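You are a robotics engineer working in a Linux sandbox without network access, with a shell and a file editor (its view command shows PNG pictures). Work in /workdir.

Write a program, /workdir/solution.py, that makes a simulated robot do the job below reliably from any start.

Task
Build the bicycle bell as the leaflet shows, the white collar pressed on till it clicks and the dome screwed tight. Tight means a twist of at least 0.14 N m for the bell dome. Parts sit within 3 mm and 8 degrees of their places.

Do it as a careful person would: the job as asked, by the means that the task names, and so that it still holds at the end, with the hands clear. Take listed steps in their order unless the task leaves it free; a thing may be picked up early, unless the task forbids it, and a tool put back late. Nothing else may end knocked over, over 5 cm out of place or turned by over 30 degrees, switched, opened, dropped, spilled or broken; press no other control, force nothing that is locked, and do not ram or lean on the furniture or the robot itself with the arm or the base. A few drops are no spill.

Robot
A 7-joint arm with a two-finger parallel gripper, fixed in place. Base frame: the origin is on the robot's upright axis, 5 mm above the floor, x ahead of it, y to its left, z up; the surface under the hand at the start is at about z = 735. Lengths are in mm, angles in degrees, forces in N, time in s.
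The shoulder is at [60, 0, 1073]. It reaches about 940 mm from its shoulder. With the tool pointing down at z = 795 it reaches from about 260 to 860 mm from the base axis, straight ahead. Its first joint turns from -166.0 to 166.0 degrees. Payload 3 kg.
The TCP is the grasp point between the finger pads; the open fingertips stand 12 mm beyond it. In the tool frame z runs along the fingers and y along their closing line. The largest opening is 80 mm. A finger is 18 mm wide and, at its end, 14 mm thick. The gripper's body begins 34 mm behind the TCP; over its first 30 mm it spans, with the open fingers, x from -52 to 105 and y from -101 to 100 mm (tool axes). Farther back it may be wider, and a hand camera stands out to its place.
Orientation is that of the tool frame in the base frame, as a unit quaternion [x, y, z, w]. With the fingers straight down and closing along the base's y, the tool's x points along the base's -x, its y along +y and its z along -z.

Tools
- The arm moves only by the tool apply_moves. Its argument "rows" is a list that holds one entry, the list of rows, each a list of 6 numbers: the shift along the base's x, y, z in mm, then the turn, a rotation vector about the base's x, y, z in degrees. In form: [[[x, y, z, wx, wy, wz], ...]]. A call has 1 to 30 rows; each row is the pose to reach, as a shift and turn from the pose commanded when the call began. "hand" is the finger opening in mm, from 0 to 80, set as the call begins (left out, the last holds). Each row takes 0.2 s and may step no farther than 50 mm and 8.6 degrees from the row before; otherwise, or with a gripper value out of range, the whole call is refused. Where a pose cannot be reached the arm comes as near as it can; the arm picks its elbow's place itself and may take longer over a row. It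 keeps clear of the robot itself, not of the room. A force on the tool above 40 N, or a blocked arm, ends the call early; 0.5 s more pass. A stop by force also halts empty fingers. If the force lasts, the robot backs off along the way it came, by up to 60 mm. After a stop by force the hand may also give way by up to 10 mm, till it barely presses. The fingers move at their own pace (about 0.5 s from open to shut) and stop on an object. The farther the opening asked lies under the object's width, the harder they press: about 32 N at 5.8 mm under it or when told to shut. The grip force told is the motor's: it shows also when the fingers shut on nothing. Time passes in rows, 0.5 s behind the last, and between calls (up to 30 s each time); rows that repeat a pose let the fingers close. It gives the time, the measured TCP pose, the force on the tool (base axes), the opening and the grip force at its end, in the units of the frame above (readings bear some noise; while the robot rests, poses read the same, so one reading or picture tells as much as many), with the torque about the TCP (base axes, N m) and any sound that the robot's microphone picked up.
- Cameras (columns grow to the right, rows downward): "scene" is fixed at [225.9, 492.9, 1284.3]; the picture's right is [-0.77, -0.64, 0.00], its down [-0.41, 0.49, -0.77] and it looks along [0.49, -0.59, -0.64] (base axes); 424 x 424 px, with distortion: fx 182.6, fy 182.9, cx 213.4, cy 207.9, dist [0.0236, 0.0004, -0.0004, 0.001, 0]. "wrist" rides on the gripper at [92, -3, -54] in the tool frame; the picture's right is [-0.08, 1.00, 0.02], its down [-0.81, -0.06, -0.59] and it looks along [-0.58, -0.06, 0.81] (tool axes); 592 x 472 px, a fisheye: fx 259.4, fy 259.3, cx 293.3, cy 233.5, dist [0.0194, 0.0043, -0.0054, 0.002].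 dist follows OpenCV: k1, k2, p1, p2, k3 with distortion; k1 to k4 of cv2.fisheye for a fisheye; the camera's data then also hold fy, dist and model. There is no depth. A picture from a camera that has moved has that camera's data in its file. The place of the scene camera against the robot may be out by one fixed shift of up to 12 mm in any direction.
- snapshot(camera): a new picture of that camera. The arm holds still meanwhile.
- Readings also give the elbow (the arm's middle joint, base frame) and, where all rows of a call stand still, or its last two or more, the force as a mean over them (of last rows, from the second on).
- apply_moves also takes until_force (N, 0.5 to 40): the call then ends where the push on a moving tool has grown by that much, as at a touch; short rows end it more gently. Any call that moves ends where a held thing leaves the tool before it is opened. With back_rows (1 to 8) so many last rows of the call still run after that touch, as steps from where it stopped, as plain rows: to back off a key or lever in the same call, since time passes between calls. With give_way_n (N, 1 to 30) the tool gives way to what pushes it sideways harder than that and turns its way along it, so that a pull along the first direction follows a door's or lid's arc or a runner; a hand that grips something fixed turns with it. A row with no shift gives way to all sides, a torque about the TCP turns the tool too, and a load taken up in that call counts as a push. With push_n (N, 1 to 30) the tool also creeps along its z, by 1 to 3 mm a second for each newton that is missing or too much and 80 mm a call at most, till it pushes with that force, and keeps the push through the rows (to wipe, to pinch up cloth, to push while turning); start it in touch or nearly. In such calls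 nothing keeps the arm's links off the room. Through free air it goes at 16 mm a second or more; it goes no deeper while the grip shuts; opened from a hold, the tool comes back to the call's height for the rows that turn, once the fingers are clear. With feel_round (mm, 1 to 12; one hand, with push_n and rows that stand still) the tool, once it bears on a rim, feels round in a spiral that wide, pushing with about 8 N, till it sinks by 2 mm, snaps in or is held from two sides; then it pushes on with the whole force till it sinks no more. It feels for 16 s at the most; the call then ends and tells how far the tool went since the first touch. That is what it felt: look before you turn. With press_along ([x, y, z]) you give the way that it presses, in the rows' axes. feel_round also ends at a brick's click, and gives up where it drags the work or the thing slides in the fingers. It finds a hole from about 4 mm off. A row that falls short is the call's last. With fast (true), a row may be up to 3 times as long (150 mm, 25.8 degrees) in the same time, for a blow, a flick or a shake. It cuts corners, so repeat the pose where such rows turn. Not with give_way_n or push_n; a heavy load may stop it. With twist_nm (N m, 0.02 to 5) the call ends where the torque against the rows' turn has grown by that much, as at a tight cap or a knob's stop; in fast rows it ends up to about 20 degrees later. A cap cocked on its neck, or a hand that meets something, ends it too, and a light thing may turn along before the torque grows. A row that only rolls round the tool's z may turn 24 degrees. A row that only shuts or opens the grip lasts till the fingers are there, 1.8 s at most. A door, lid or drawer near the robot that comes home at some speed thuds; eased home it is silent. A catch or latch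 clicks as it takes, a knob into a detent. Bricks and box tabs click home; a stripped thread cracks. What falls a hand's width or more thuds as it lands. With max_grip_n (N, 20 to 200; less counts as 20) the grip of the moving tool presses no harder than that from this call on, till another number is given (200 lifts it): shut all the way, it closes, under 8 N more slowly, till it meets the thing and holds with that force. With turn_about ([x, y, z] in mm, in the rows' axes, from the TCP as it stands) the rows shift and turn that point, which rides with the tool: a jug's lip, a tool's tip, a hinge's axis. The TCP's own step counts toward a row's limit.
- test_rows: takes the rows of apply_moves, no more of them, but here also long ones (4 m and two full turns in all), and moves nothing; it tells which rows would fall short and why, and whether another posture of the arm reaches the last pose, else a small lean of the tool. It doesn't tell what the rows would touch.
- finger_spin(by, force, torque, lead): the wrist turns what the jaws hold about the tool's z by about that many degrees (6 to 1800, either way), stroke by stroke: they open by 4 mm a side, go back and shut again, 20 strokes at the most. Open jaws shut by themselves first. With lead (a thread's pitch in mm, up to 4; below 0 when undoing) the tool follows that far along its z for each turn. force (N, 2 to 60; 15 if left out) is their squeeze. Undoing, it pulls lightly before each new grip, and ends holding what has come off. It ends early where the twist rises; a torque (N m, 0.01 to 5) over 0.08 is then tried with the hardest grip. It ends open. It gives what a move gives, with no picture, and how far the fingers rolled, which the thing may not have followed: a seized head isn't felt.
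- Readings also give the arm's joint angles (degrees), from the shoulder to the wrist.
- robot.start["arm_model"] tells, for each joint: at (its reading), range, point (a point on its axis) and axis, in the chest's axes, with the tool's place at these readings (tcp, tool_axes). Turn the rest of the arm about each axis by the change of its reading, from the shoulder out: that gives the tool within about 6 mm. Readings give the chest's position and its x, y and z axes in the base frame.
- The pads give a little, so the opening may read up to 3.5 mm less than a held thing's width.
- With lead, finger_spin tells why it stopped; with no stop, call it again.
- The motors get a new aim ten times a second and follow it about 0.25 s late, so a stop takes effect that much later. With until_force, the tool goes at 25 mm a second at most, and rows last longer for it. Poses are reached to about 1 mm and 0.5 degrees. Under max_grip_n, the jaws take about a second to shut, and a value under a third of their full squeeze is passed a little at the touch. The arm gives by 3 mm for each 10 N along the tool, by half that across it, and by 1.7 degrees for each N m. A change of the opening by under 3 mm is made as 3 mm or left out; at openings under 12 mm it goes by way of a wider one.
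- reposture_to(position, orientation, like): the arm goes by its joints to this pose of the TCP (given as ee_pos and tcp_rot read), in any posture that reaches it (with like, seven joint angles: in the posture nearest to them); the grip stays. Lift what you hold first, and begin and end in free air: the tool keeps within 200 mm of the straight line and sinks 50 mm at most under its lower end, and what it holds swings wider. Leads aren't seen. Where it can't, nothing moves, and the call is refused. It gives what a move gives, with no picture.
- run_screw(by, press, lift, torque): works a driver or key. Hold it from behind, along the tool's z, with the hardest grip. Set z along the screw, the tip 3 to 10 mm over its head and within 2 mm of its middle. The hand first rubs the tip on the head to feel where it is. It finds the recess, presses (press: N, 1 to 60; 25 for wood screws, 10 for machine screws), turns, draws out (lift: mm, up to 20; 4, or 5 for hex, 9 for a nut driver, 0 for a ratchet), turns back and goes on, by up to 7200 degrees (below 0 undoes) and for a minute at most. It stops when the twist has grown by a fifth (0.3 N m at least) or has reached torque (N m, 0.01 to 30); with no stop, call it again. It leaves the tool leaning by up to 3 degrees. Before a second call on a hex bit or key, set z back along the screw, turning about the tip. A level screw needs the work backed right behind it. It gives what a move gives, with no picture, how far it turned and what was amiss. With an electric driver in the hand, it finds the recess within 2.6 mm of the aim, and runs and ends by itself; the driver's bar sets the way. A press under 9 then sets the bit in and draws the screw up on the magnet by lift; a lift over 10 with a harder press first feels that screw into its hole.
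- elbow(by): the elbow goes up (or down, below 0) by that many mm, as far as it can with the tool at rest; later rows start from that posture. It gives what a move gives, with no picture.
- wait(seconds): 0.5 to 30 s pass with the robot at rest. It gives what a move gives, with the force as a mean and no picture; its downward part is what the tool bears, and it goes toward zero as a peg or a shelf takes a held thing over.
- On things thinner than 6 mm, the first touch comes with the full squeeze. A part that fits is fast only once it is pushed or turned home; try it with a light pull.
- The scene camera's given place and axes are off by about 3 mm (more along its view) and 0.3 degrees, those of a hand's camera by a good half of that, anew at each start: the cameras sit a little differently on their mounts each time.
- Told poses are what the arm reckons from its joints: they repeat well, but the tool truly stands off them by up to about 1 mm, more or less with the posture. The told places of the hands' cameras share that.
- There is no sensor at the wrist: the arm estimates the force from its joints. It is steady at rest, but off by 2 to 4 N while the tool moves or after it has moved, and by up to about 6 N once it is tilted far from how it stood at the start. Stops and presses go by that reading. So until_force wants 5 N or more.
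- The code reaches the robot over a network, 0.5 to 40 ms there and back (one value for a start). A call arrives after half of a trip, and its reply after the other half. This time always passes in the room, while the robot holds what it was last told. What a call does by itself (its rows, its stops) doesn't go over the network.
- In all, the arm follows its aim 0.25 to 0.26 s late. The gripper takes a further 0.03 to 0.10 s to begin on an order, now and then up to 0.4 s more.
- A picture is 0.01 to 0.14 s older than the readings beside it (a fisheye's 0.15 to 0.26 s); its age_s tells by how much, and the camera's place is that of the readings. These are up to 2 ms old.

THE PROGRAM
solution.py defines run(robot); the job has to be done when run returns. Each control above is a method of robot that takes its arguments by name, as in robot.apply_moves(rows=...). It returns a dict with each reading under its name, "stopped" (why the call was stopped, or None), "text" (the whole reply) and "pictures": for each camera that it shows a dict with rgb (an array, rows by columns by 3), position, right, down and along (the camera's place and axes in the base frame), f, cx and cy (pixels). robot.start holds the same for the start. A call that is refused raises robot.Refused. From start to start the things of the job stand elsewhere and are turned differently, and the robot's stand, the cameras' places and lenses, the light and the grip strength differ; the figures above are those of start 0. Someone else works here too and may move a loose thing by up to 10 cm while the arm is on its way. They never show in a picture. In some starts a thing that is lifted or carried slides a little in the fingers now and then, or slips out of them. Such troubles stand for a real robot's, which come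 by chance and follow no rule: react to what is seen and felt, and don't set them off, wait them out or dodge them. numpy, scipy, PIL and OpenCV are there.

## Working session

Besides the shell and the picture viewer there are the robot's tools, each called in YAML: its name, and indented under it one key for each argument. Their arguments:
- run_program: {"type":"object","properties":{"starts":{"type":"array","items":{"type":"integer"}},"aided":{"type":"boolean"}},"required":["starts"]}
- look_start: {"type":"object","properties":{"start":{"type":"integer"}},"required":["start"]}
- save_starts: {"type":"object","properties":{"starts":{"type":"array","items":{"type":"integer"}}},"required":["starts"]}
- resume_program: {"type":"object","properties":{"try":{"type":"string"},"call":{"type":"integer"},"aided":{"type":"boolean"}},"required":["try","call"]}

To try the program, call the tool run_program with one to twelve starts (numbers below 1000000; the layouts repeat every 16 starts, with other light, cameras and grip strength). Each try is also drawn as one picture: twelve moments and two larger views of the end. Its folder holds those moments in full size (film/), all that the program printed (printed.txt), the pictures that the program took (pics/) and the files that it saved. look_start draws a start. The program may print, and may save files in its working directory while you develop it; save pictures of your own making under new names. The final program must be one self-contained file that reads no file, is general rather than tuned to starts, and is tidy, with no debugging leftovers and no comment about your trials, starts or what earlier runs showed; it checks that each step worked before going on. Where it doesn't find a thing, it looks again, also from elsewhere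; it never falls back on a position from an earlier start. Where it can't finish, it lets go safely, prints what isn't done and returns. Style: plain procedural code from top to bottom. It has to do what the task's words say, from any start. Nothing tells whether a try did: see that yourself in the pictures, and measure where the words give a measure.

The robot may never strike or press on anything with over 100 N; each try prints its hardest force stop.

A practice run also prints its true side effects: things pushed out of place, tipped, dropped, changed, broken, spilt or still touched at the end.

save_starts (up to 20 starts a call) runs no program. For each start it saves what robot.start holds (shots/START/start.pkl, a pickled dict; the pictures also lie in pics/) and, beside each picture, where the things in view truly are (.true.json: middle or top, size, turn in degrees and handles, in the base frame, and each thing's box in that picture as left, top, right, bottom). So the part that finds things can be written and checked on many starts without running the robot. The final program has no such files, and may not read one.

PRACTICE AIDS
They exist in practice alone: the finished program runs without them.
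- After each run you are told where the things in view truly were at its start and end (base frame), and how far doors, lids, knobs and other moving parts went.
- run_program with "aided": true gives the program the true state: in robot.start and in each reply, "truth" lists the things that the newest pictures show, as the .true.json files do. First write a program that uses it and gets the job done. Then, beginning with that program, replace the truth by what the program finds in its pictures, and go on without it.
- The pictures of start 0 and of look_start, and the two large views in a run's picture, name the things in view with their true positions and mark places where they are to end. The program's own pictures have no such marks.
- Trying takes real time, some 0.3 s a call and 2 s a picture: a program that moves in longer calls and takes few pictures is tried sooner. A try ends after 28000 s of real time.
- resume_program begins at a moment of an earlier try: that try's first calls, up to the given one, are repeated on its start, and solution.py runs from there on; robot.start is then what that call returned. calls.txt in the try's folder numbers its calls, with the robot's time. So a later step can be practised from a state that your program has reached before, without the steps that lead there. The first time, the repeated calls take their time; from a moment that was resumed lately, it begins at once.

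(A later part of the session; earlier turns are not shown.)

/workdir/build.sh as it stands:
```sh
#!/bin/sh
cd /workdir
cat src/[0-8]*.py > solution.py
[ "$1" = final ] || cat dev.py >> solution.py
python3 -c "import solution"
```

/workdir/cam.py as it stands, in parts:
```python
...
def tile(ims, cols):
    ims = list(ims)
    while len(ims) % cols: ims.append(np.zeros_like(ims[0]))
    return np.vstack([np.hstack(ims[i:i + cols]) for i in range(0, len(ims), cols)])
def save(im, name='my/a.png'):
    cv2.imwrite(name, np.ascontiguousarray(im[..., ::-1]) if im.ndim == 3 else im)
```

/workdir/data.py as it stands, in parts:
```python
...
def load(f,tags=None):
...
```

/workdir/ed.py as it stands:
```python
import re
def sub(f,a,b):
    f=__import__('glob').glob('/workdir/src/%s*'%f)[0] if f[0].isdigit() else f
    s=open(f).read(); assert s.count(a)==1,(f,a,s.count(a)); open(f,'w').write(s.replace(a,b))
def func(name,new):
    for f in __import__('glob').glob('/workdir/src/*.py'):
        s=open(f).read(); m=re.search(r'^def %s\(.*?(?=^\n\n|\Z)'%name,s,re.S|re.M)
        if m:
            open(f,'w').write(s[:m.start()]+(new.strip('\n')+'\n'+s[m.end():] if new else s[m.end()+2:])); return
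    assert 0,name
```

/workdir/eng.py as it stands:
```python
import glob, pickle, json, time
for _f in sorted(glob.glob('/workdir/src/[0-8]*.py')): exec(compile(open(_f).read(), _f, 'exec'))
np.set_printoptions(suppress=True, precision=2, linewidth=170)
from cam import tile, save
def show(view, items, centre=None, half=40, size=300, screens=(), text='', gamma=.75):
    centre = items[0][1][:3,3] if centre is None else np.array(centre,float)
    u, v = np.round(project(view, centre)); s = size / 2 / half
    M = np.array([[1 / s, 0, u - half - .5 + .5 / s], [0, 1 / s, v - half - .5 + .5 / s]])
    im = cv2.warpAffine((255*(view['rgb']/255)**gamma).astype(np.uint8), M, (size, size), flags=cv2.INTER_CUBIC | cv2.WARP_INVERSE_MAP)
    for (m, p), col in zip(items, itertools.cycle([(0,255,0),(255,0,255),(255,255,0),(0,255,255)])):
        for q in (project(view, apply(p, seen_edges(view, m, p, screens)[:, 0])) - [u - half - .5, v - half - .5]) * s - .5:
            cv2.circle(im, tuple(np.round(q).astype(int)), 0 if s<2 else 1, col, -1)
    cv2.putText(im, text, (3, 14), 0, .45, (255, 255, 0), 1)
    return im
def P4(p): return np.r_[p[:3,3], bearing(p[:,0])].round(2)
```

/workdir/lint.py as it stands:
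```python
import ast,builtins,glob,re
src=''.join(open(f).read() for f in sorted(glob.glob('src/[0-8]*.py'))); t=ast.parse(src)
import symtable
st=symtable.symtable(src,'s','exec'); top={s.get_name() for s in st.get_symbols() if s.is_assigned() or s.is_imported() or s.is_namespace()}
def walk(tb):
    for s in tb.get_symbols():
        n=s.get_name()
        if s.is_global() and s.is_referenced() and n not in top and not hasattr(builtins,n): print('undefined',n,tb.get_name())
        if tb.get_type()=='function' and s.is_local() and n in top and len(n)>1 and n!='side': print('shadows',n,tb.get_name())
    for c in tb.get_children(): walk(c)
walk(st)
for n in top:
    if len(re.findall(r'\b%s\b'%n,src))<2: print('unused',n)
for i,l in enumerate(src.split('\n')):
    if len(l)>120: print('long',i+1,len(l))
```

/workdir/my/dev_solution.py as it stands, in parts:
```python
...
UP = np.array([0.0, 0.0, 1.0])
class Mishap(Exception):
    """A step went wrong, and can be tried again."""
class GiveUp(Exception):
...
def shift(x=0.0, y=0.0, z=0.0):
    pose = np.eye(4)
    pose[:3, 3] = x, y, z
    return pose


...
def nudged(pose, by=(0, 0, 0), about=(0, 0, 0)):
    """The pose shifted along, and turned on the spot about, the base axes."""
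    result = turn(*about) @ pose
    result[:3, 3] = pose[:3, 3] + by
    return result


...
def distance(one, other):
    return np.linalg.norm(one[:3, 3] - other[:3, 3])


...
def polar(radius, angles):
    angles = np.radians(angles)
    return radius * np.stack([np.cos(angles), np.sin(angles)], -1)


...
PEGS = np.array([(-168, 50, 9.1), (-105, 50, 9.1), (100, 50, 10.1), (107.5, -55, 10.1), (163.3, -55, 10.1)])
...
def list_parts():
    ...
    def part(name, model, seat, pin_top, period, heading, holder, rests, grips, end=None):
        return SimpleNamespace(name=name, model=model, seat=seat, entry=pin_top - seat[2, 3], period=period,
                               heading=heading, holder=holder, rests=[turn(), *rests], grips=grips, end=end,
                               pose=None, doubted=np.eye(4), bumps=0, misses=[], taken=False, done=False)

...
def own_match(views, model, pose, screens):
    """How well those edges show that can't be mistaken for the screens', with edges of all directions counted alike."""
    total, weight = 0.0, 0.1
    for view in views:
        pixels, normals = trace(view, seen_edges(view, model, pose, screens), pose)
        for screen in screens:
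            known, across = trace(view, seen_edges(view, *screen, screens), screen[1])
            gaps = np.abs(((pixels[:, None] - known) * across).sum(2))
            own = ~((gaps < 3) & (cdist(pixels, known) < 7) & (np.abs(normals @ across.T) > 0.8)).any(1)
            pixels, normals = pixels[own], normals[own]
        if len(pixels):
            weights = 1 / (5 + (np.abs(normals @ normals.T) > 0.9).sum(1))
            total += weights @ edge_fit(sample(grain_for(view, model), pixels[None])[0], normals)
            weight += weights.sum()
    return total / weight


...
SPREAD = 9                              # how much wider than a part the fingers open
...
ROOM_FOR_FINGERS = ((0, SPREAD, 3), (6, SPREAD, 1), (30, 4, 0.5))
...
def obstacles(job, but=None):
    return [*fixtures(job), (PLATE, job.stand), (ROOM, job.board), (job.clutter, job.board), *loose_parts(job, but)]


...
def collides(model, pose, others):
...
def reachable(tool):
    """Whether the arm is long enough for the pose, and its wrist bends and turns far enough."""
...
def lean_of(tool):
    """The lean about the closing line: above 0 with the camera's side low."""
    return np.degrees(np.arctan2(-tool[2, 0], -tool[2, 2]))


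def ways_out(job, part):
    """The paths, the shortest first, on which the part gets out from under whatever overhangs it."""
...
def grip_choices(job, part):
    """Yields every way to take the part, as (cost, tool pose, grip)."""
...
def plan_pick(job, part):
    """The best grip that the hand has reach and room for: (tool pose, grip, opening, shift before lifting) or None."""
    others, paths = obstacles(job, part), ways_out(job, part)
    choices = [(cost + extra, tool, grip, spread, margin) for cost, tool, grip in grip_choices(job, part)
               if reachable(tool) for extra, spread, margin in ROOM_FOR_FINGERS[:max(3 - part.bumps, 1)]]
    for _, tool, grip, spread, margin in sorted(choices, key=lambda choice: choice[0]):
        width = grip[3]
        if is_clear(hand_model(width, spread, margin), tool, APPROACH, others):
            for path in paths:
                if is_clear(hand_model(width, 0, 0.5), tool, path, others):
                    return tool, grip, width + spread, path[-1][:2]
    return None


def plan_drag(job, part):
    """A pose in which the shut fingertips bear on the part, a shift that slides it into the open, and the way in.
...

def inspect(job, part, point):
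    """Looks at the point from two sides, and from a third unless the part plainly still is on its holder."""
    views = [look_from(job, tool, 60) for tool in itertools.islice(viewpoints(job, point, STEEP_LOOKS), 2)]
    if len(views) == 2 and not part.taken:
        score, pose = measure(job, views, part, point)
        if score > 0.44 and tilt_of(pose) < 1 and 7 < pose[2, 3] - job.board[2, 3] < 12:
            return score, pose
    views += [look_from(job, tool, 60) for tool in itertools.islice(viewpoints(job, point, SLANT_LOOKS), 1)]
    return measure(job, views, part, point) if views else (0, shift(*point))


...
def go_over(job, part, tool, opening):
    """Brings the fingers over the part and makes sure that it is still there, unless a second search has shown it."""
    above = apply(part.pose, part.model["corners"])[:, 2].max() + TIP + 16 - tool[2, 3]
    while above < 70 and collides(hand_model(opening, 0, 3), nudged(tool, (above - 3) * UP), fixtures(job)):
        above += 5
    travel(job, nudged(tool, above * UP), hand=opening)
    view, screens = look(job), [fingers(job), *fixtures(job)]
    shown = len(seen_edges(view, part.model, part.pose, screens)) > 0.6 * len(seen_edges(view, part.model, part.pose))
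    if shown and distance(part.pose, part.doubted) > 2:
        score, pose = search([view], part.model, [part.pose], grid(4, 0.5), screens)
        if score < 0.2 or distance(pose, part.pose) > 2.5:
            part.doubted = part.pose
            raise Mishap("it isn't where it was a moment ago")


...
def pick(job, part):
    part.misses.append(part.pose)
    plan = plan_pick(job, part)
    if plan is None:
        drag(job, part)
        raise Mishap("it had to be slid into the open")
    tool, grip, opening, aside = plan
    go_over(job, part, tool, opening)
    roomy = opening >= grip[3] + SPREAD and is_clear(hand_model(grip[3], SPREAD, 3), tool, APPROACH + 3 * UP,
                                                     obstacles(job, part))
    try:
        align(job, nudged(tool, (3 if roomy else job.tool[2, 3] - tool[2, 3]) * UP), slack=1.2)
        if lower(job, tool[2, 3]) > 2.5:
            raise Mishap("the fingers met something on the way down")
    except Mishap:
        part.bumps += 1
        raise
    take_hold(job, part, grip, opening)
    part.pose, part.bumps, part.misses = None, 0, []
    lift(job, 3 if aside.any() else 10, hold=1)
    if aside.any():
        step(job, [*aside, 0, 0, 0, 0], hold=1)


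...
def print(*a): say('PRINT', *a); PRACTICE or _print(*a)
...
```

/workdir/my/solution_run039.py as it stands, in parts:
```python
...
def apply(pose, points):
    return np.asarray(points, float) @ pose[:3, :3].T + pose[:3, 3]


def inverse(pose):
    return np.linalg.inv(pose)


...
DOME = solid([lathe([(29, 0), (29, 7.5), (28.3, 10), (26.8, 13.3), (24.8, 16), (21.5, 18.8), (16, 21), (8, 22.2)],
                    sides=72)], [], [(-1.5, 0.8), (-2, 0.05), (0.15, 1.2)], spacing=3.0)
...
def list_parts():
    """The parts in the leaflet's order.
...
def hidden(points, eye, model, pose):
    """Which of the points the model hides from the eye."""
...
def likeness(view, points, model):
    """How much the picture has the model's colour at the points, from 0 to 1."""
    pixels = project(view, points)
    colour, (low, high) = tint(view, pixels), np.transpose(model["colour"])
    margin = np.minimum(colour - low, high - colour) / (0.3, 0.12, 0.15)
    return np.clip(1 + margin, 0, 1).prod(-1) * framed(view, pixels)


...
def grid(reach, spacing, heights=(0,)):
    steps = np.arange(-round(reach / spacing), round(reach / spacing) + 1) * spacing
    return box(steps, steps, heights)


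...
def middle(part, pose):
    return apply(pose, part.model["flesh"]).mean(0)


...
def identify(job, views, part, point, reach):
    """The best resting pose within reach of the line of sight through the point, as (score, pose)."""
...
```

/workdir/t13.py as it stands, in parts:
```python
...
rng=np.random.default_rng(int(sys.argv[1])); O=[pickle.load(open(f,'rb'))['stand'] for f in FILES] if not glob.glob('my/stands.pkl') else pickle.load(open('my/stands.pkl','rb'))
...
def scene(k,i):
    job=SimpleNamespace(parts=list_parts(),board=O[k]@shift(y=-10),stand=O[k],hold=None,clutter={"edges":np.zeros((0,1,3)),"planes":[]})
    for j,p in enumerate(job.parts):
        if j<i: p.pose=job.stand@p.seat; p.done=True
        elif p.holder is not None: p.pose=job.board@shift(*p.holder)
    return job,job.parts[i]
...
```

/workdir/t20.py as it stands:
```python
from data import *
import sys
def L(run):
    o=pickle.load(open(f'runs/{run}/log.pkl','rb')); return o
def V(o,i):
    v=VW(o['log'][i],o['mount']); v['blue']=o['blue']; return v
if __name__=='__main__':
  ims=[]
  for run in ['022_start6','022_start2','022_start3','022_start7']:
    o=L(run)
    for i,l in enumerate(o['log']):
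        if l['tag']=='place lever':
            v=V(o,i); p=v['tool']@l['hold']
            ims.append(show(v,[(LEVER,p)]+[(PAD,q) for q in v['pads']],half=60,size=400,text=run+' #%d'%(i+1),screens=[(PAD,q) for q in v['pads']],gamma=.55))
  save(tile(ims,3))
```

run_program:
  starts: [112,113,114,115,2116,3117,4118,5119,6120,7121,8122,9123]

```text
start 112: the program ran to its end; ended at 1007 s after 700 calls; force stops 0; side effects: none; picture: runs/045_start112/film.png
truly, at the start (base frame, mm): thumb lever middle [710.0, 251.0, 768.0], turned -147.0 degrees; gear wheel middle [799.0, 175.0, 766.0], turned 67.0 degrees; striker arm middle [812.0, 236.0, 771.0], turned -24.0 degrees; striker ring middle [640.0, -66.0, 766.0], turned 95.0 degrees; bell dome middle [766.0, -138.0, 765.0], turned -72.0 degrees; bell stand middle [738.0, 80.0, 798.0], turned -102.0 degrees
truly, at the end (base frame, mm): thumb lever middle [730.0, 100.0, 822.0], turned -103.0 degrees; bell dome middle [738.0, 80.0, 832.0], turned -60.0 degrees; bell stand middle [738.0, 80.0, 798.0], turned -102.0 degrees; bell kit board middle [728.0, 82.0, 766.0], turned -102.0 degrees; bell leaflet middle [957.0, 34.0, 875.0], turned -102.0 degrees
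dome: tight at 0.32 N m
The bell is built.

start 113: the program ran to its end; ended at 1104 s after 745 calls; force stops 0; side effects: none; picture: runs/045_start113/film.png
truly, at the start (base frame, mm): thumb lever middle [575.0, 387.0, 765.0], turned 171.0 degrees; gear wheel middle [692.0, 403.0, 763.0], turned -40.0 degrees; striker arm middle [650.0, 450.0, 768.0], turned 146.0 degrees; bell dome middle [840.0, 155.0, 762.0], turned 160.0 degrees
truly, at the end (base frame, mm): thumb lever middle [711.0, 303.0, 819.0], turned -48.0 degrees; bell dome middle [731.0, 297.0, 829.0], turned -124.0 degrees; bell stand middle [731.0, 297.0, 794.0], turned -49.0 degrees; bell kit board middle [723.0, 291.0, 763.0], turned -49.0 degrees; bell leaflet middle [896.0, 456.0, 872.0], turned -48.0 degrees
right ring: it left the fingers
dome: tight at 0.50 N m
The bell is built.

start 114: the program ran to its end; ended at 1018 s after 703 calls; force stops 0; side effects: none; picture: runs/045_start114/film.png
truly, at the start (base frame, mm): thumb lever middle [597.0, 533.0, 759.0], turned 2.0 degrees; gear wheel middle [709.0, 478.0, 757.0], turned 81.0 degrees; striker arm middle [701.0, 540.0, 762.0], turned 115.0 degrees; striker ring middle [634.0, 253.0, 757.0], turned -92.0 degrees; striker ring middle [642.0, 198.0, 757.0], turned 96.0 degrees; bell dome middle [696.0, 191.0, 756.0], turned 152.0 degrees; folded blue t-shirt middle [668.0, -106.0, 785.0], turned -82.0 degrees; folded blue t-shirt middle [669.0, -105.0, 764.0], turned -81.0 degrees; folded blue t-shirt middle [674.0, -112.0, 743.0], turned -83.0 degrees
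truly, at the end (base frame, mm): thumb lever middle [671.0, 383.0, 813.0], turned -80.0 degrees; bell dome middle [685.0, 368.0, 823.0], turned -136.0 degrees; bell stand middle [685.0, 368.0, 789.0], turned -82.0 degrees; bell kit board middle [675.0, 367.0, 757.0], turned -82.0 degrees; bell leaflet middle [907.0, 399.0, 866.0], turned -82.0 degrees
dome: tight at 0.27 N m
The bell is built.

start 115: the program ran to its end; ended at 991 s after 691 calls; force stops 0; side effects: none; picture: runs/045_start115/film.png
truly, at the start (base frame, mm): thumb lever middle [564.0, 549.0, 770.0], turned -128.0 degrees; gear wheel middle [673.0, 505.0, 768.0], turned -85.0 degrees; striker arm middle [665.0, 567.0, 773.0], turned 156.0 degrees; striker ring middle [594.0, 282.0, 768.0], turned 91.0 degrees; retaining collar middle [697.0, 301.0, 769.0], turned 7.0 degrees; bell dome middle [654.0, 207.0, 767.0], turned 152.0 degrees; bell stand middle [645.0, 396.0, 799.0], turned -83.0 degrees; bell kit board middle [635.0, 395.0, 768.0], turned -83.0 degrees
truly, at the end (base frame, mm): thumb lever middle [632.0, 413.0, 824.0], turned -86.0 degrees; bell dome middle [645.0, 396.0, 834.0], turned 93.0 degrees; bell stand middle [645.0, 396.0, 799.0], turned -83.0 degrees; bell kit board middle [635.0, 395.0, 768.0], turned -83.0 degrees; bell leaflet middle [873.0, 423.0, 877.0], turned -82.0 degrees
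dome: tight at 0.30 N m
The bell is built.

start 2116: the program ran to its end; ended at 975 s after 676 calls; force stops 0; side effects: none; picture: runs/045_start2116/film.png
truly, at the start (base frame, mm): thumb lever middle [640.0, 322.0, 762.0], turned 19.0 degrees; gear wheel middle [746.0, 255.0, 760.0], turned -102.0 degrees; striker arm middle [749.0, 318.0, 765.0], turned 129.0 degrees; bell dome middle [739.0, -23.0, 759.0], turned 51.0 degrees; bell stand middle [702.0, 152.0, 791.0], turned -93.0 degrees; bell kit board middle [692.0, 153.0, 760.0], turned -93.0 degrees
truly, at the end (base frame, mm): thumb lever middle [691.0, 171.0, 816.0], turned -94.0 degrees; bell dome middle [702.0, 153.0, 826.0], turned 54.0 degrees; bell stand middle [702.0, 153.0, 791.0], turned -93.0 degrees; bell kit board middle [692.0, 153.0, 760.0], turned -93.0 degrees; bell leaflet middle [933.0, 190.0, 869.0], turned -93.0 degrees
dome: tight at 0.43 N m
The bell is built.

start 3117: the program ran to its end; ended at 1215 s after 814 calls; force stops 0; side effects: none; picture: runs/045_start3117/film.png
truly, at the start (base frame, mm): thumb lever middle [651.0, 317.0, 759.0], turned -77.0 degrees; striker arm middle [747.0, 328.0, 762.0], turned -57.0 degrees; striker ring middle [633.0, 56.0, 757.0], turned -76.0 degrees; striker ring middle [632.0, 1.0, 757.0], turned -89.0 degrees; bell dome middle [758.0, 4.0, 756.0], turned 96.0 degrees; folded blue t-shirt middle [606.0, -303.0, 785.0], turned -92.0 degrees; folded blue t-shirt middle [608.0, -303.0, 764.0], turned -91.0 degrees; folded blue t-shirt middle [611.0, -310.0, 743.0], turned -93.0 degrees
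truly, at the end (base frame, mm): thumb lever middle [692.0, 179.0, 813.0], turned -94.0 degrees; bell dome middle [702.0, 161.0, 823.0], turned 110.0 degrees; bell stand middle [702.0, 161.0, 788.0], turned -92.0 degrees; bell kit board middle [692.0, 161.0, 757.0], turned -92.0 degrees; bell leaflet middle [930.0, 145.0, 866.0], turned -91.0 degrees
lever: it left the fingers
right ring: it left the fingers
dome: tight at 0.56 N m
The bell is built.

start 4118: the program ran to its end; ended at 994 s after 685 calls; force stops 0; side effects: none; picture: runs/045_start4118/film.png
truly, at the start (base frame, mm): thumb lever middle [574.0, 458.0, 766.0], turned 116.0 degrees; gear wheel middle [704.0, 436.0, 764.0], turned 103.0 degrees; striker arm middle [692.0, 497.0, 769.0], turned -178.0 degrees; striker ring middle [644.0, 207.0, 764.0], turned 90.0 degrees; striker ring middle [655.0, 152.0, 764.0], turned 83.0 degrees; retaining collar middle [745.0, 235.0, 766.0], turned 12.0 degrees; bell dome middle [805.0, 139.0, 763.0], turned -148.0 degrees; folded blue t-shirt middle [701.0, -149.0, 792.0], turned -78.0 degrees; folded blue t-shirt middle [702.0, -148.0, 771.0], turned -77.0 degrees; folded blue t-shirt middle [707.0, -155.0, 750.0], turned -80.0 degrees; bell stand middle [686.0, 325.0, 796.0], turned -78.0 degrees; bell kit board middle [676.0, 323.0, 764.0], turned -78.0 degrees
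truly, at the end (base frame, mm): thumb lever middle [672.0, 339.0, 820.0], turned -78.0 degrees; bell dome middle [687.0, 324.0, 830.0], turned -132.0 degrees; bell stand middle [687.0, 324.0, 796.0], turned -79.0 degrees; bell kit board middle [676.0, 323.0, 764.0], turned -78.0 degrees; bell leaflet middle [900.0, 413.0, 873.0], turned -79.0 degrees
dome: tight at 0.41 N m
The bell is built.

start 5119: the program ran to its end; ended at 1488 s after 803 calls; force stops 0; side effects: none; picture: runs/045_start5119/film.png
truly, at the start (base frame, mm): thumb lever middle [619.0, 403.0, 770.0], turned -34.0 degrees; gear wheel middle [722.0, 376.0, 768.0], turned -98.0 degrees; striker arm middle [716.0, 439.0, 773.0], turned -94.0 degrees; bell dome middle [750.0, 103.0, 767.0], turned 146.0 degrees; bell stand middle [693.0, 268.0, 799.0], turned -84.0 degrees; bell kit board middle [683.0, 267.0, 767.0], turned -84.0 degrees
truly, at the end (base frame, mm): thumb lever middle [680.0, 285.0, 824.0], turned -87.0 degrees; gear wheel middle [708.0, 270.0, 821.0], turned -112.0 degrees; striker arm middle [693.0, 268.0, 826.0], turned -85.0 degrees; striker ring middle [640.0, 154.0, 768.0], turned -88.0 degrees; striker ring middle [691.0, 284.0, 829.0], turned -83.0 degrees; retaining collar middle [744.0, 173.0, 769.0], turned 6.0 degrees; bell dome middle [690.0, 163.0, 767.0], turned 144.0 degrees; bell stand middle [693.0, 268.0, 799.0], turned -84.0 degrees; bell kit board middle [683.0, 267.0, 767.0], turned -84.0 degrees; bell leaflet middle [916.0, 297.0, 876.0], turned -84.0 degrees
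right ring: the hand met something
right ring: the hand met something
right ring: the hand met something
right ring: the hand met something
Stopped: the right ring wasn't found where the hand can get at it. Not done: fit right ring, fit collar, press collar, straighten right ring, straighten lever, fit dome, tighten dome

start 6120: the program ran to its end; ended at 997 s after 690 calls; force stops 0; side effects: none; picture: runs/045_start6120/film.png
truly, at the start (base frame, mm): thumb lever middle [425.0, 560.0, 762.0], turned 39.0 degrees; gear wheel middle [537.0, 580.0, 760.0], turned -49.0 degrees; striker arm middle [493.0, 625.0, 765.0], turned 54.0 degrees; bell dome middle [695.0, 348.0, 760.0], turned -15.0 degrees; bell stand middle [581.0, 477.0, 792.0], turned -46.0 degrees; bell kit board middle [574.0, 470.0, 760.0], turned -46.0 degrees
truly, at the end (base frame, mm): thumb lever middle [561.0, 482.0, 816.0], turned -46.0 degrees; bell dome middle [581.0, 477.0, 827.0], turned -53.0 degrees; bell stand middle [581.0, 477.0, 792.0], turned -46.0 degrees; bell kit board middle [574.0, 470.0, 760.0], turned -46.0 degrees; bell leaflet middle [780.0, 603.0, 869.0], turned -47.0 degrees
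dome: tight at 0.34 N m
The bell is built.

start 7121: the program ran to its end; ended at 1117 s after 753 calls; force stops 0; side effects: none; picture: runs/045_start7121/film.png
truly, at the start (base frame, mm): thumb lever middle [575.0, 387.0, 768.0], turned 171.0 degrees; gear wheel middle [692.0, 403.0, 766.0], turned -40.0 degrees; striker arm middle [650.0, 450.0, 771.0], turned 146.0 degrees; bell dome middle [840.0, 155.0, 765.0], turned 160.0 degrees
truly, at the end (base frame, mm): thumb lever middle [711.0, 303.0, 822.0], turned -49.0 degrees; bell dome middle [732.0, 297.0, 832.0], turned -117.0 degrees; bell stand middle [732.0, 297.0, 798.0], turned -49.0 degrees; bell kit board middle [724.0, 291.0, 766.0], turned -49.0 degrees; bell leaflet middle [896.0, 457.0, 875.0], turned -48.0 degrees
lever: it left the fingers
dome: tight at 0.35 N m
The bell is built.

start 8122: the program ran to its end; ended at 1399 s after 896 calls; force stops 0; side effects: none; picture: runs/045_start8122/film.png
truly, at the start (base frame, mm): thumb lever middle [732.0, 195.0, 773.0], turned 85.0 degrees; striker arm middle [827.0, 201.0, 776.0], turned 27.0 degrees; striker ring middle [664.0, -44.0, 771.0], turned -119.0 degrees; bell dome middle [767.0, -113.0, 770.0], turned 138.0 degrees; folded blue t-shirt middle [570.0, -393.0, 799.0], turned -102.0 degrees; folded blue t-shirt middle [572.0, -392.0, 778.0], turned -101.0 degrees; folded blue t-shirt middle [574.0, -400.0, 757.0], turned -104.0 degrees
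truly, at the end (base frame, mm): thumb lever middle [745.0, 65.0, 827.0], turned -105.0 degrees; bell dome middle [752.0, 45.0, 837.0], turned 160.0 degrees; bell stand middle [752.0, 45.0, 802.0], turned -103.0 degrees; bell kit board middle [742.0, 48.0, 771.0], turned -103.0 degrees; bell leaflet middle [970.0, -3.0, 880.0], turned -103.0 degrees
lever: it left the fingers
lever: it has to be put down and taken another way
lever: it left the fingers
lever: it has to be put down and taken another way
right ring: it left the fingers
dome: tight at 0.28 N m
The bell is built.

start 9123: the program ran to its end; ended at 994 s after 699 calls; force stops 0; side effects: none; picture: runs/045_start9123/film.png
truly, at the start (base frame, mm): thumb lever middle [564.0, 549.0, 774.0], turned -128.0 degrees; gear wheel middle [673.0, 505.0, 772.0], turned -85.0 degrees; striker arm middle [665.0, 567.0, 777.0], turned 156.0 degrees; striker ring middle [594.0, 282.0, 772.0], turned 91.0 degrees; striker ring middle [600.0, 226.0, 772.0], turned 100.0 degrees; retaining collar middle [697.0, 301.0, 774.0], turned 7.0 degrees; bell dome middle [654.0, 207.0, 772.0], turned 152.0 degrees; folded blue t-shirt middle [621.0, -78.0, 800.0], turned -83.0 degrees; folded blue t-shirt middle [622.0, -77.0, 779.0], turned -82.0 degrees; folded blue t-shirt middle [626.0, -84.0, 758.0], turned -85.0 degrees
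truly, at the end (base frame, mm): thumb lever middle [632.0, 411.0, 828.0], turned -83.0 degrees; bell dome middle [645.0, 395.0, 839.0], turned 93.0 degrees; bell stand middle [645.0, 395.0, 804.0], turned -83.0 degrees; bell kit board middle [635.0, 395.0, 772.0], turned -83.0 degrees; bell leaflet middle [873.0, 423.0, 881.0], turned -82.0 degrees
dome: tight at 0.34 N m
The bell is built.
```

```bash
cd /workdir && export OMP_NUM_THREADS=1; cat > t73.py <<'E'
from eng import *
from PIL import Image
fs=sorted(glob.glob('runs/045_start5119/pics/*_wrist.png'),key=lambda f:int(f.split('/')[-1].split('_')[0])); print(len(fs))
ims=[]
for f in fs[24:40]:
    im=cv2.resize(np.array(Image.open(f).convert('RGB')),(370,295)); cv2.putText(im,f.split('/')[-1][:3],(3,14),0,.5,(255,255,0),1); ims.append(im)
save(tile(ims,4))
E
python3 t73.py
```

```text
161
```

View /workdir/my/a.png

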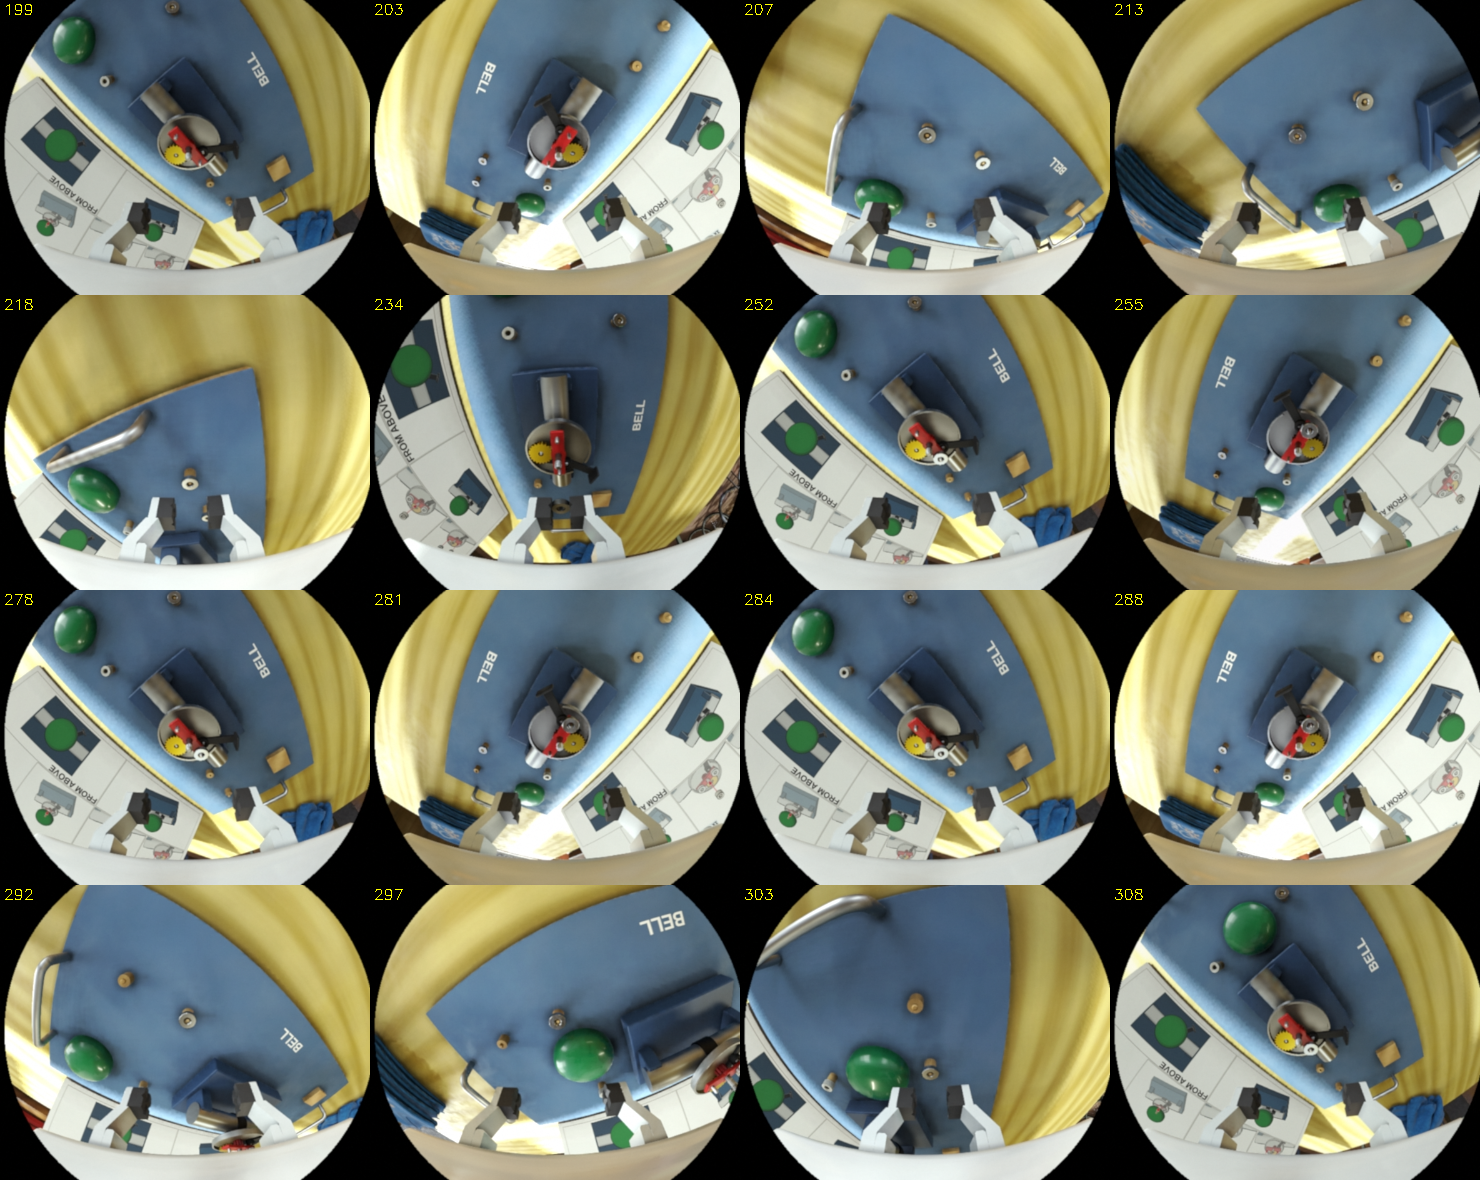

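```bash
cd /workdir && export OMP_NUM_THREADS=1 && cmp solution.py my/solution_run039.py && cat > t74.py <<'E'
from t20 import *
def count(job,view,point,pose):
    eye=view['pose'][:3,3]
    spots=apply(inverse(job.board),point)*(1,1,0)+grid(60,3,[10]); ground=apply(job.board,spots)
    green=(likeness(view,ground[None],DOME)[0]>0.9)&(np.abs(spots[:,:2])<(250,120)).all(1)
    if pose is not None: green&=~hidden(ground+.3*(ground-eye),eye,DOME,pose)
    return ground[green]
if __name__=='__main__':
  R=[]
  for d in sorted(glob.glob('runs/03[3-8]_start*'))[int(sys.argv[1])::2]:
    o=L(d[5:]); T=None
    for i,l in enumerate(o['log']):
        T=([t for t in l['truth'] if 'dome' in t['name']] or [T])[0]
        if not l['tag'].startswith('go_over') or 'dome' in l['tag']: continue
        job=SimpleNamespace(parts=list_parts(),mount=o['mount'],board=o['board'],stand=l['stand'],clutter=o['clutter'],blue=o['blue'],hold=None)
        for p,q,dn in zip(job.parts,l['poses'],l['done']): p.pose=q; p.done=dn
        p=[p for p in job.parts if p.name==l['tag'][8:]][0]; v=V(o,i); dome=job.parts[-1]; pt=p.pose[:3,3]
        a=count(job,v,pt,dome.pose); b=count(job,v,pt,None); s=e=-1
        if len(b)>30: s,q=identify(job,[v],dome,b.mean(0),25); e=np.linalg.norm((middle(dome,q)-T['centre'])[:2])
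        R.append((d[5:],i,p.name,np.linalg.norm((pt-T['centre'])[:2]),-1 if dome.pose is None else np.linalg.norm((dome.pose[:3,3]-T['centre'])[:2]),len(a),len(b),s,e))
  pickle.dump(R,open('my/dn%s.pkl'%sys.argv[1],'wb'))
E
time (python3 t74.py 0 & python3 t74.py 1; wait); python3 - <<'E'
import pickle,numpy as np
R=sum((pickle.load(open('/workdir/my/dn%d.pkl'%i,'rb')) for i in (0,1)),[]); print(len(R))
f=lambda r:print('%s #%d %s dist %.0f poseerr %.0f unexpl %d all %d score %.2f err %.1f'%r)
print('most unexplained'); [f(r) for r in sorted(R,key=lambda r:-r[5])[:14]]
print('nearest'); [f(r) for r in sorted(R,key=lambda r:r[3])[:24]]
A=np.array([r[3:] for r in R if r[6]>30]); print(len(A),np.percentile(A[:,-1],[50,75,90,100]),np.percentile(A[:,-2],[0,10,25,50]))
E
```

```text
469
most unexplained
034_start49 #35 right ring dist 55 poseerr 61 unexpl 234 all 234 score 0.75 err 1.0
034_start49 #27 left ring dist 70 poseerr 61 unexpl 179 all 196 score 0.78 err 1.3
035_start61 #16 gear dist 262 poseerr 1 unexpl 138 all 138 score 0.05 err 226.2
034_start49 #41 collar dist 54 poseerr 61 unexpl 125 all 125 score 0.29 err 1.7
038_start88 #15 gear dist 280 poseerr 1 unexpl 95 all 95 score 0.00 err 241.3
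035_start57 #15 gear dist 294 poseerr 2 unexpl 88 all 88 score 0.05 err 264.6
035_start61 #22 striker arm dist 324 poseerr 1 unexpl 87 all 87 score 0.26 err 347.9
034_start52 #15 gear dist 279 poseerr 1 unexpl 70 all 70 score 0.13 err 224.3
038_start86 #15 gear dist 313 poseerr 0 unexpl 58 all 58 score 0.08 err 298.5
034_start51 #17 gear dist 298 poseerr 0 unexpl 49 all 49 score 0.00 err 260.6
038_start84 #15 gear dist 279 poseerr 1 unexpl 47 all 47 score 0.06 err 263.2
035_start61 #10 lever dist 326 poseerr 1 unexpl 46 all 46 score 0.17 err 393.8
038_start86 #25 gear dist 312 poseerr 0 unexpl 45 all 45 score 0.07 err 294.2
035_start58 #15 gear dist 257 poseerr 2 unexpl 42 all 42 score 0.00 err 229.6
nearest
033_start42 #41 collar dist 52 poseerr 3 unexpl 13 all 188 score 0.70 err 0.8
038_start90 #41 collar dist 53 poseerr 1 unexpl 3 all 208 score 0.70 err 0.3
038_start89 #29 left ring dist 53 poseerr 1 unexpl 0 all 218 score 0.67 err 1.9
035_start58 #41 collar dist 53 poseerr 2 unexpl 7 all 191 score 0.66 err 0.4
033_start34 #27 left ring dist 53 poseerr 0 unexpl 9 all 228 score 0.73 err 0.6
035_start57 #27 left ring dist 54 poseerr 2 unexpl 5 all 208 score 0.59 err 0.6
033_start41 #27 left ring dist 54 poseerr 1 unexpl 1 all 215 score 0.69 err 0.2
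036_start73 #75 left ring dist 54 poseerr 0 unexpl 5 all 210 score 0.65 err 0.5
036_start66 #37 left ring dist 54 poseerr 0 unexpl 0 all 212 score 0.76 err 1.0
034_start50 #27 left ring dist 54 poseerr 1 unexpl 2 all 216 score 0.61 err 0.9
034_start49 #41 collar dist 54 poseerr 61 unexpl 125 all 125 score 0.29 err 1.7
034_start49 #35 right ring dist 55 poseerr 61 unexpl 234 all 234 score 0.75 err 1.0
038_start82 #29 left ring dist 55 poseerr 2 unexpl 0 all 191 score 0.68 err 1.0
036_start66 #55 left ring dist 55 poseerr 0 unexpl 1 all 212 score 0.76 err 1.2
033_start33 #34 left ring dist 55 poseerr 2 unexpl 2 all 215 score 0.70 err 1.4
035_start65 #27 left ring dist 56 poseerr 2 unexpl 4 all 209 score 0.73 err 1.1
037_start81 #67 left ring dist 56 poseerr 1 unexpl 6 all 210 score 0.67 err 1.4
035_start62 #60 collar dist 56 poseerr 1 unexpl 15 all 186 score 0.66 err 1.1
034_start46 #62 collar dist 57 poseerr 1 unexpl 5 all 188 score 0.72 err 0.3
034_start51 #29 left ring dist 57 poseerr 0 unexpl 2 all 206 score 0.55 err 0.7
037_start67 #74 left ring dist 57 poseerr 3 unexpl 0 all 191 score 0.64 err 1.0
036_start67 #30 left ring dist 58 poseerr 3 unexpl 4 all 197 score 0.66 err 0.9
038_start83 #34 left ring dist 58 poseerr 1 unexpl 0 all 198 score 0.55 err 1.4
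033_start40 #27 left ring dist 58 poseerr 1 unexpl 0 all 107 score 0.54 err 0.6
97 [  1.03694955   1.57007321 227.55710506 393.77167884] [0.         0.13297933 0.60072793 0.68705956]
real	0m17.262s
user	0m28.612s
sys	0m2.803s
```

```bash
cd /workdir && export OMP_NUM_THREADS=1 && cat > e22.py <<'E'
from ed import *
sub('55','''def inspect(job, part, point):''','''def follow_dome(job, view, part, point):
    """Keeps track of the dome, which is big enough to be in the hand's way; True if it has turned up near the point."""
    dome, eye = job.parts[-1], view["pose"][:3, 3]
    spots = apply(inverse(job.board), point) * (1, 1, 0) + grid(60, 3, [10])
    ground = apply(job.board, spots)
    green = ground[(likeness(view, ground[None], DOME)[0] > 0.9) & (np.abs(spots[:, :2]) < (250, 120)).all(1)]
    known = 0 if dome.pose is None else hidden(green + 0.3 * (green - eye), eye, DOME, dome.pose).sum()
    if part is dome or len(green) - known < 50:
        return False
    score, pose = identify(job, [view], dome, green.mean(0), 25)
    moved = score > 0.4 and (dome.pose is None or distance(pose, dome.pose) > 5)
    if moved:
        dome.pose = pose
    return moved


def inspect(job, part, point):''')
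sub('55','''    if len(views) == 2 and not part.taken:
''','''    for view in views:
        follow_dome(job, view, part, point)
    if len(views) == 2 and not part.taken:
''')
sub('60','''    shown = len(''','''    if follow_dome(job, view, part, tool[:3, 3]):
        raise Mishap("the dome has been put beside it")
    shown = len(''')
sub('25','bumps=0,','bumps=[],')
sub('45','''    """The best grip that the hand has reach and room for: (tool pose, grip, opening, shift before lifting) or None."""
    others, paths = obstacles(job, part), ways_out(job, part)
    choices = [(cost + extra, tool, grip, spread, margin) for cost, tool, grip in grip_choices(job, part)
               if reachable(tool) for extra, spread, margin in ROOM_FOR_FINGERS[:max(3 - part.bumps, 1)]]
''','''    """The best grip that the hand has reach and room for: (tool pose, grip, opening, shift before lifting) or None.

    After a bump, grips that close along another line are preferred.
    """
    others, paths = obstacles(job, part), ways_out(job, part)
    choices = [(cost + extra + sum(25 * (tool[:3, 1] @ line) ** 2 for line in part.bumps), tool, grip, spread, margin)
               for cost, tool, grip in grip_choices(job, part) if reachable(tool)
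               for extra, spread, margin in ROOM_FOR_FINGERS[:max(3 - len(part.bumps), 1)]]
''')
sub('60','        part.bumps += 1\n','        part.bumps.append(tool[:3, 1])\n')
sub('60','= None, 0, []','= None, [], []')
E
python3 e22.py && ./build.sh && python3 lint.py; awk 'length>120{print FILENAME": "FNR}' src/*; grep -n bumps src/*; cat > t75.py <<'E'
from t13 import *
n=0; bad=[]; t0=time.time()
while time.time()-t0<400:
    k=rng.integers(len(O)); i=rng.choice([3,4,5,6]); job,p=scene(k,i); dome=job.parts[6]
    xy=np.array([185,50])+rng.uniform(-25,25,2)+polar(rng.uniform(30,100),rng.uniform(0,360))
    if (np.abs(xy)>(228,115)).any() or cdist(PEGS[2:8-min(i,5) if i<6 else 3,:2],[xy]).min()<(48 if i<6 else 35): continue
    dome.pose=job.board@shift(*xy,0)
    if collides(DOME,nudged(dome.pose@np.diag([1.1,1.1,1,1]),.1*UP),obstacles(job,dome)): continue
    n+=1; r=plan_pick(job,p)
    if r is None or r[2]<r[1][3]+SPREAD or abs(lean_of(r[0]))>15:
        extra=''
        if r is None and i==6:
            try: plan_drag(job,p); extra='drag'
            except Mishap: extra='NO DRAG'
        print(k,p.name,xy.round(),r and (round(lean_of(r[0])),r[1],r[2]),extra,flush=True)
print(n)
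E
python3 t75.py 1 > my/f1.txt & python3 t75.py 2 > my/f2.txt; wait; tail -qn1 my/f1.txt my/f2.txt; cat my/f1.txt my/f2.txt | grep None | awk '{print $2,$NF}' | sort | uniq -c; cat my/f1.txt my/f2.txt | grep None | grep -v "drag" | head -30; cat my/f1.txt my/f2.txt | grep -v None | wc -l
```

```text
unused run
src/25_parts.py:25:                               pose=None, doubted=np.eye(4), bumps=[], misses=[], taken=False, done=False)
src/45_plan.py:116:    choices = [(cost + extra + sum(25 * (tool[:3, 1] @ line) ** 2 for line in part.bumps), tool, grip, spread, margin)
src/45_plan.py:118:               for extra, spread, margin in ROOM_FOR_FINGERS[:max(3 - len(part.bumps), 1)]]
src/60_steps.py:68:        part.bumps.append(tool[:3, 1])
src/60_steps.py:71:    part.pose, part.bumps, part.misses = None, [], []
370
415
      4 dome drag
13
```

```bash
cd /workdir && ls && cat build.sh && wc -l solution.py && cat brief.sh && cat t72.py
```

```text
brief.sh
build.sh
cam.py
collect.py
data.py
dev.py
drops.py
dropx.py
e1.py
e10.py
e11.py
e12.py
e13.py
e14.py
e15.py
e16.py
e17.py
e18.py
e19.py
e2.py
e20.py
e21.py
e22.py
e3.py
e4.py
e5.py
e6.py
e7.py
e8.py
e9.py
ed.py
eng.py
epi.py
ex1.py
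ex2.py
ex3.py
ex4.py
ex5.py
geo.py
inv.py
lib0.py
lint.py
mont.py
mv.py
my
pics
rep.py
runs
shots
solution.py
src
start0
story.py
t1.py
t10.py
t11.py
t12.py
t13.py
t14.py
t15.py
t16.py
t17.py
t18.py
t2.py
t20.py
t21.py
t22.py
t23.py
t24.py
t25.py
t26.py
t27.py
t28.py
t3.py
t30.py
t31.py
t32.py
t33.py
t34.py
t35.py
t36.py
t37.py
t38.py
t39.py
t4.py
t40.py
t41.py
t42.py
t43.py
t44.py
t45.py
t46.py
t47.py
t48.py
t49.py
t5.py
t50.py
t51.py
t52.py
t53.py
t54.py
t55.py
t56.py
t57.py
t58.py
t59.py
t6.py
t60.py
t61.py
t62.py
t63.py
t64.py
t65.py
t66.py
t67.py
t68.py
t69.py
t7.py
t70.py
t71.py
t72.py
t73.py
t74.py
t75.py
t8.py
t9.py
tq.py
wide.py
#!/bin/sh
cd /workdir
cat src/[0-8]*.py > solution.py
[ "$1" = final ] || cat dev.py >> solution.py
python3 -c "import solution"
1575 solution.py
#!/bin/sh
for d in runs/$1_start*; do echo "== $d $(tail -1 $d/calls.txt)"; grep -E "${2:-PRINT|STOPPED|FORCE|TESTDROP|squared|lower left}" $d/log.txt | cut -c1-${3:-170}; done
from eng import *
import sys
from PIL import Image
run=sys.argv[1]; ST=eval(sys.argv[2]); ims=[]
for s,(x,y,z) in ST.items():
    c=np.array([x,y,z+27.]); best=None
    for f in sorted(glob.glob(f'runs/{run}_start{s}/pics/*_wrist.json'),key=lambda f:int(f.split('/')[-1].split('_')[0])):
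        p=json.load(open(f))
        if np.linalg.norm(c-p['position'])>140: continue
        p['rgb']=np.array(Image.open(f[:-4]+'png').convert('RGB')); v=make_view(p)
        g=sample(v['rgb'],project(v,(c+grid(15,3))[None]))[0]; green=((g[:,1]>g[:,0]*1.25)&(g[:,1]>g[:,2]*1.05)).mean()
        if green<.1 and np.linalg.norm(project(v,c)-v['centre'])<70: best=v,f
    ims.append(show(best[0],[],centre=c,half=100,size=360,text='%d %s'%(s,best[1].split('/')[-1][:4])))
save(tile(ims,4))
```

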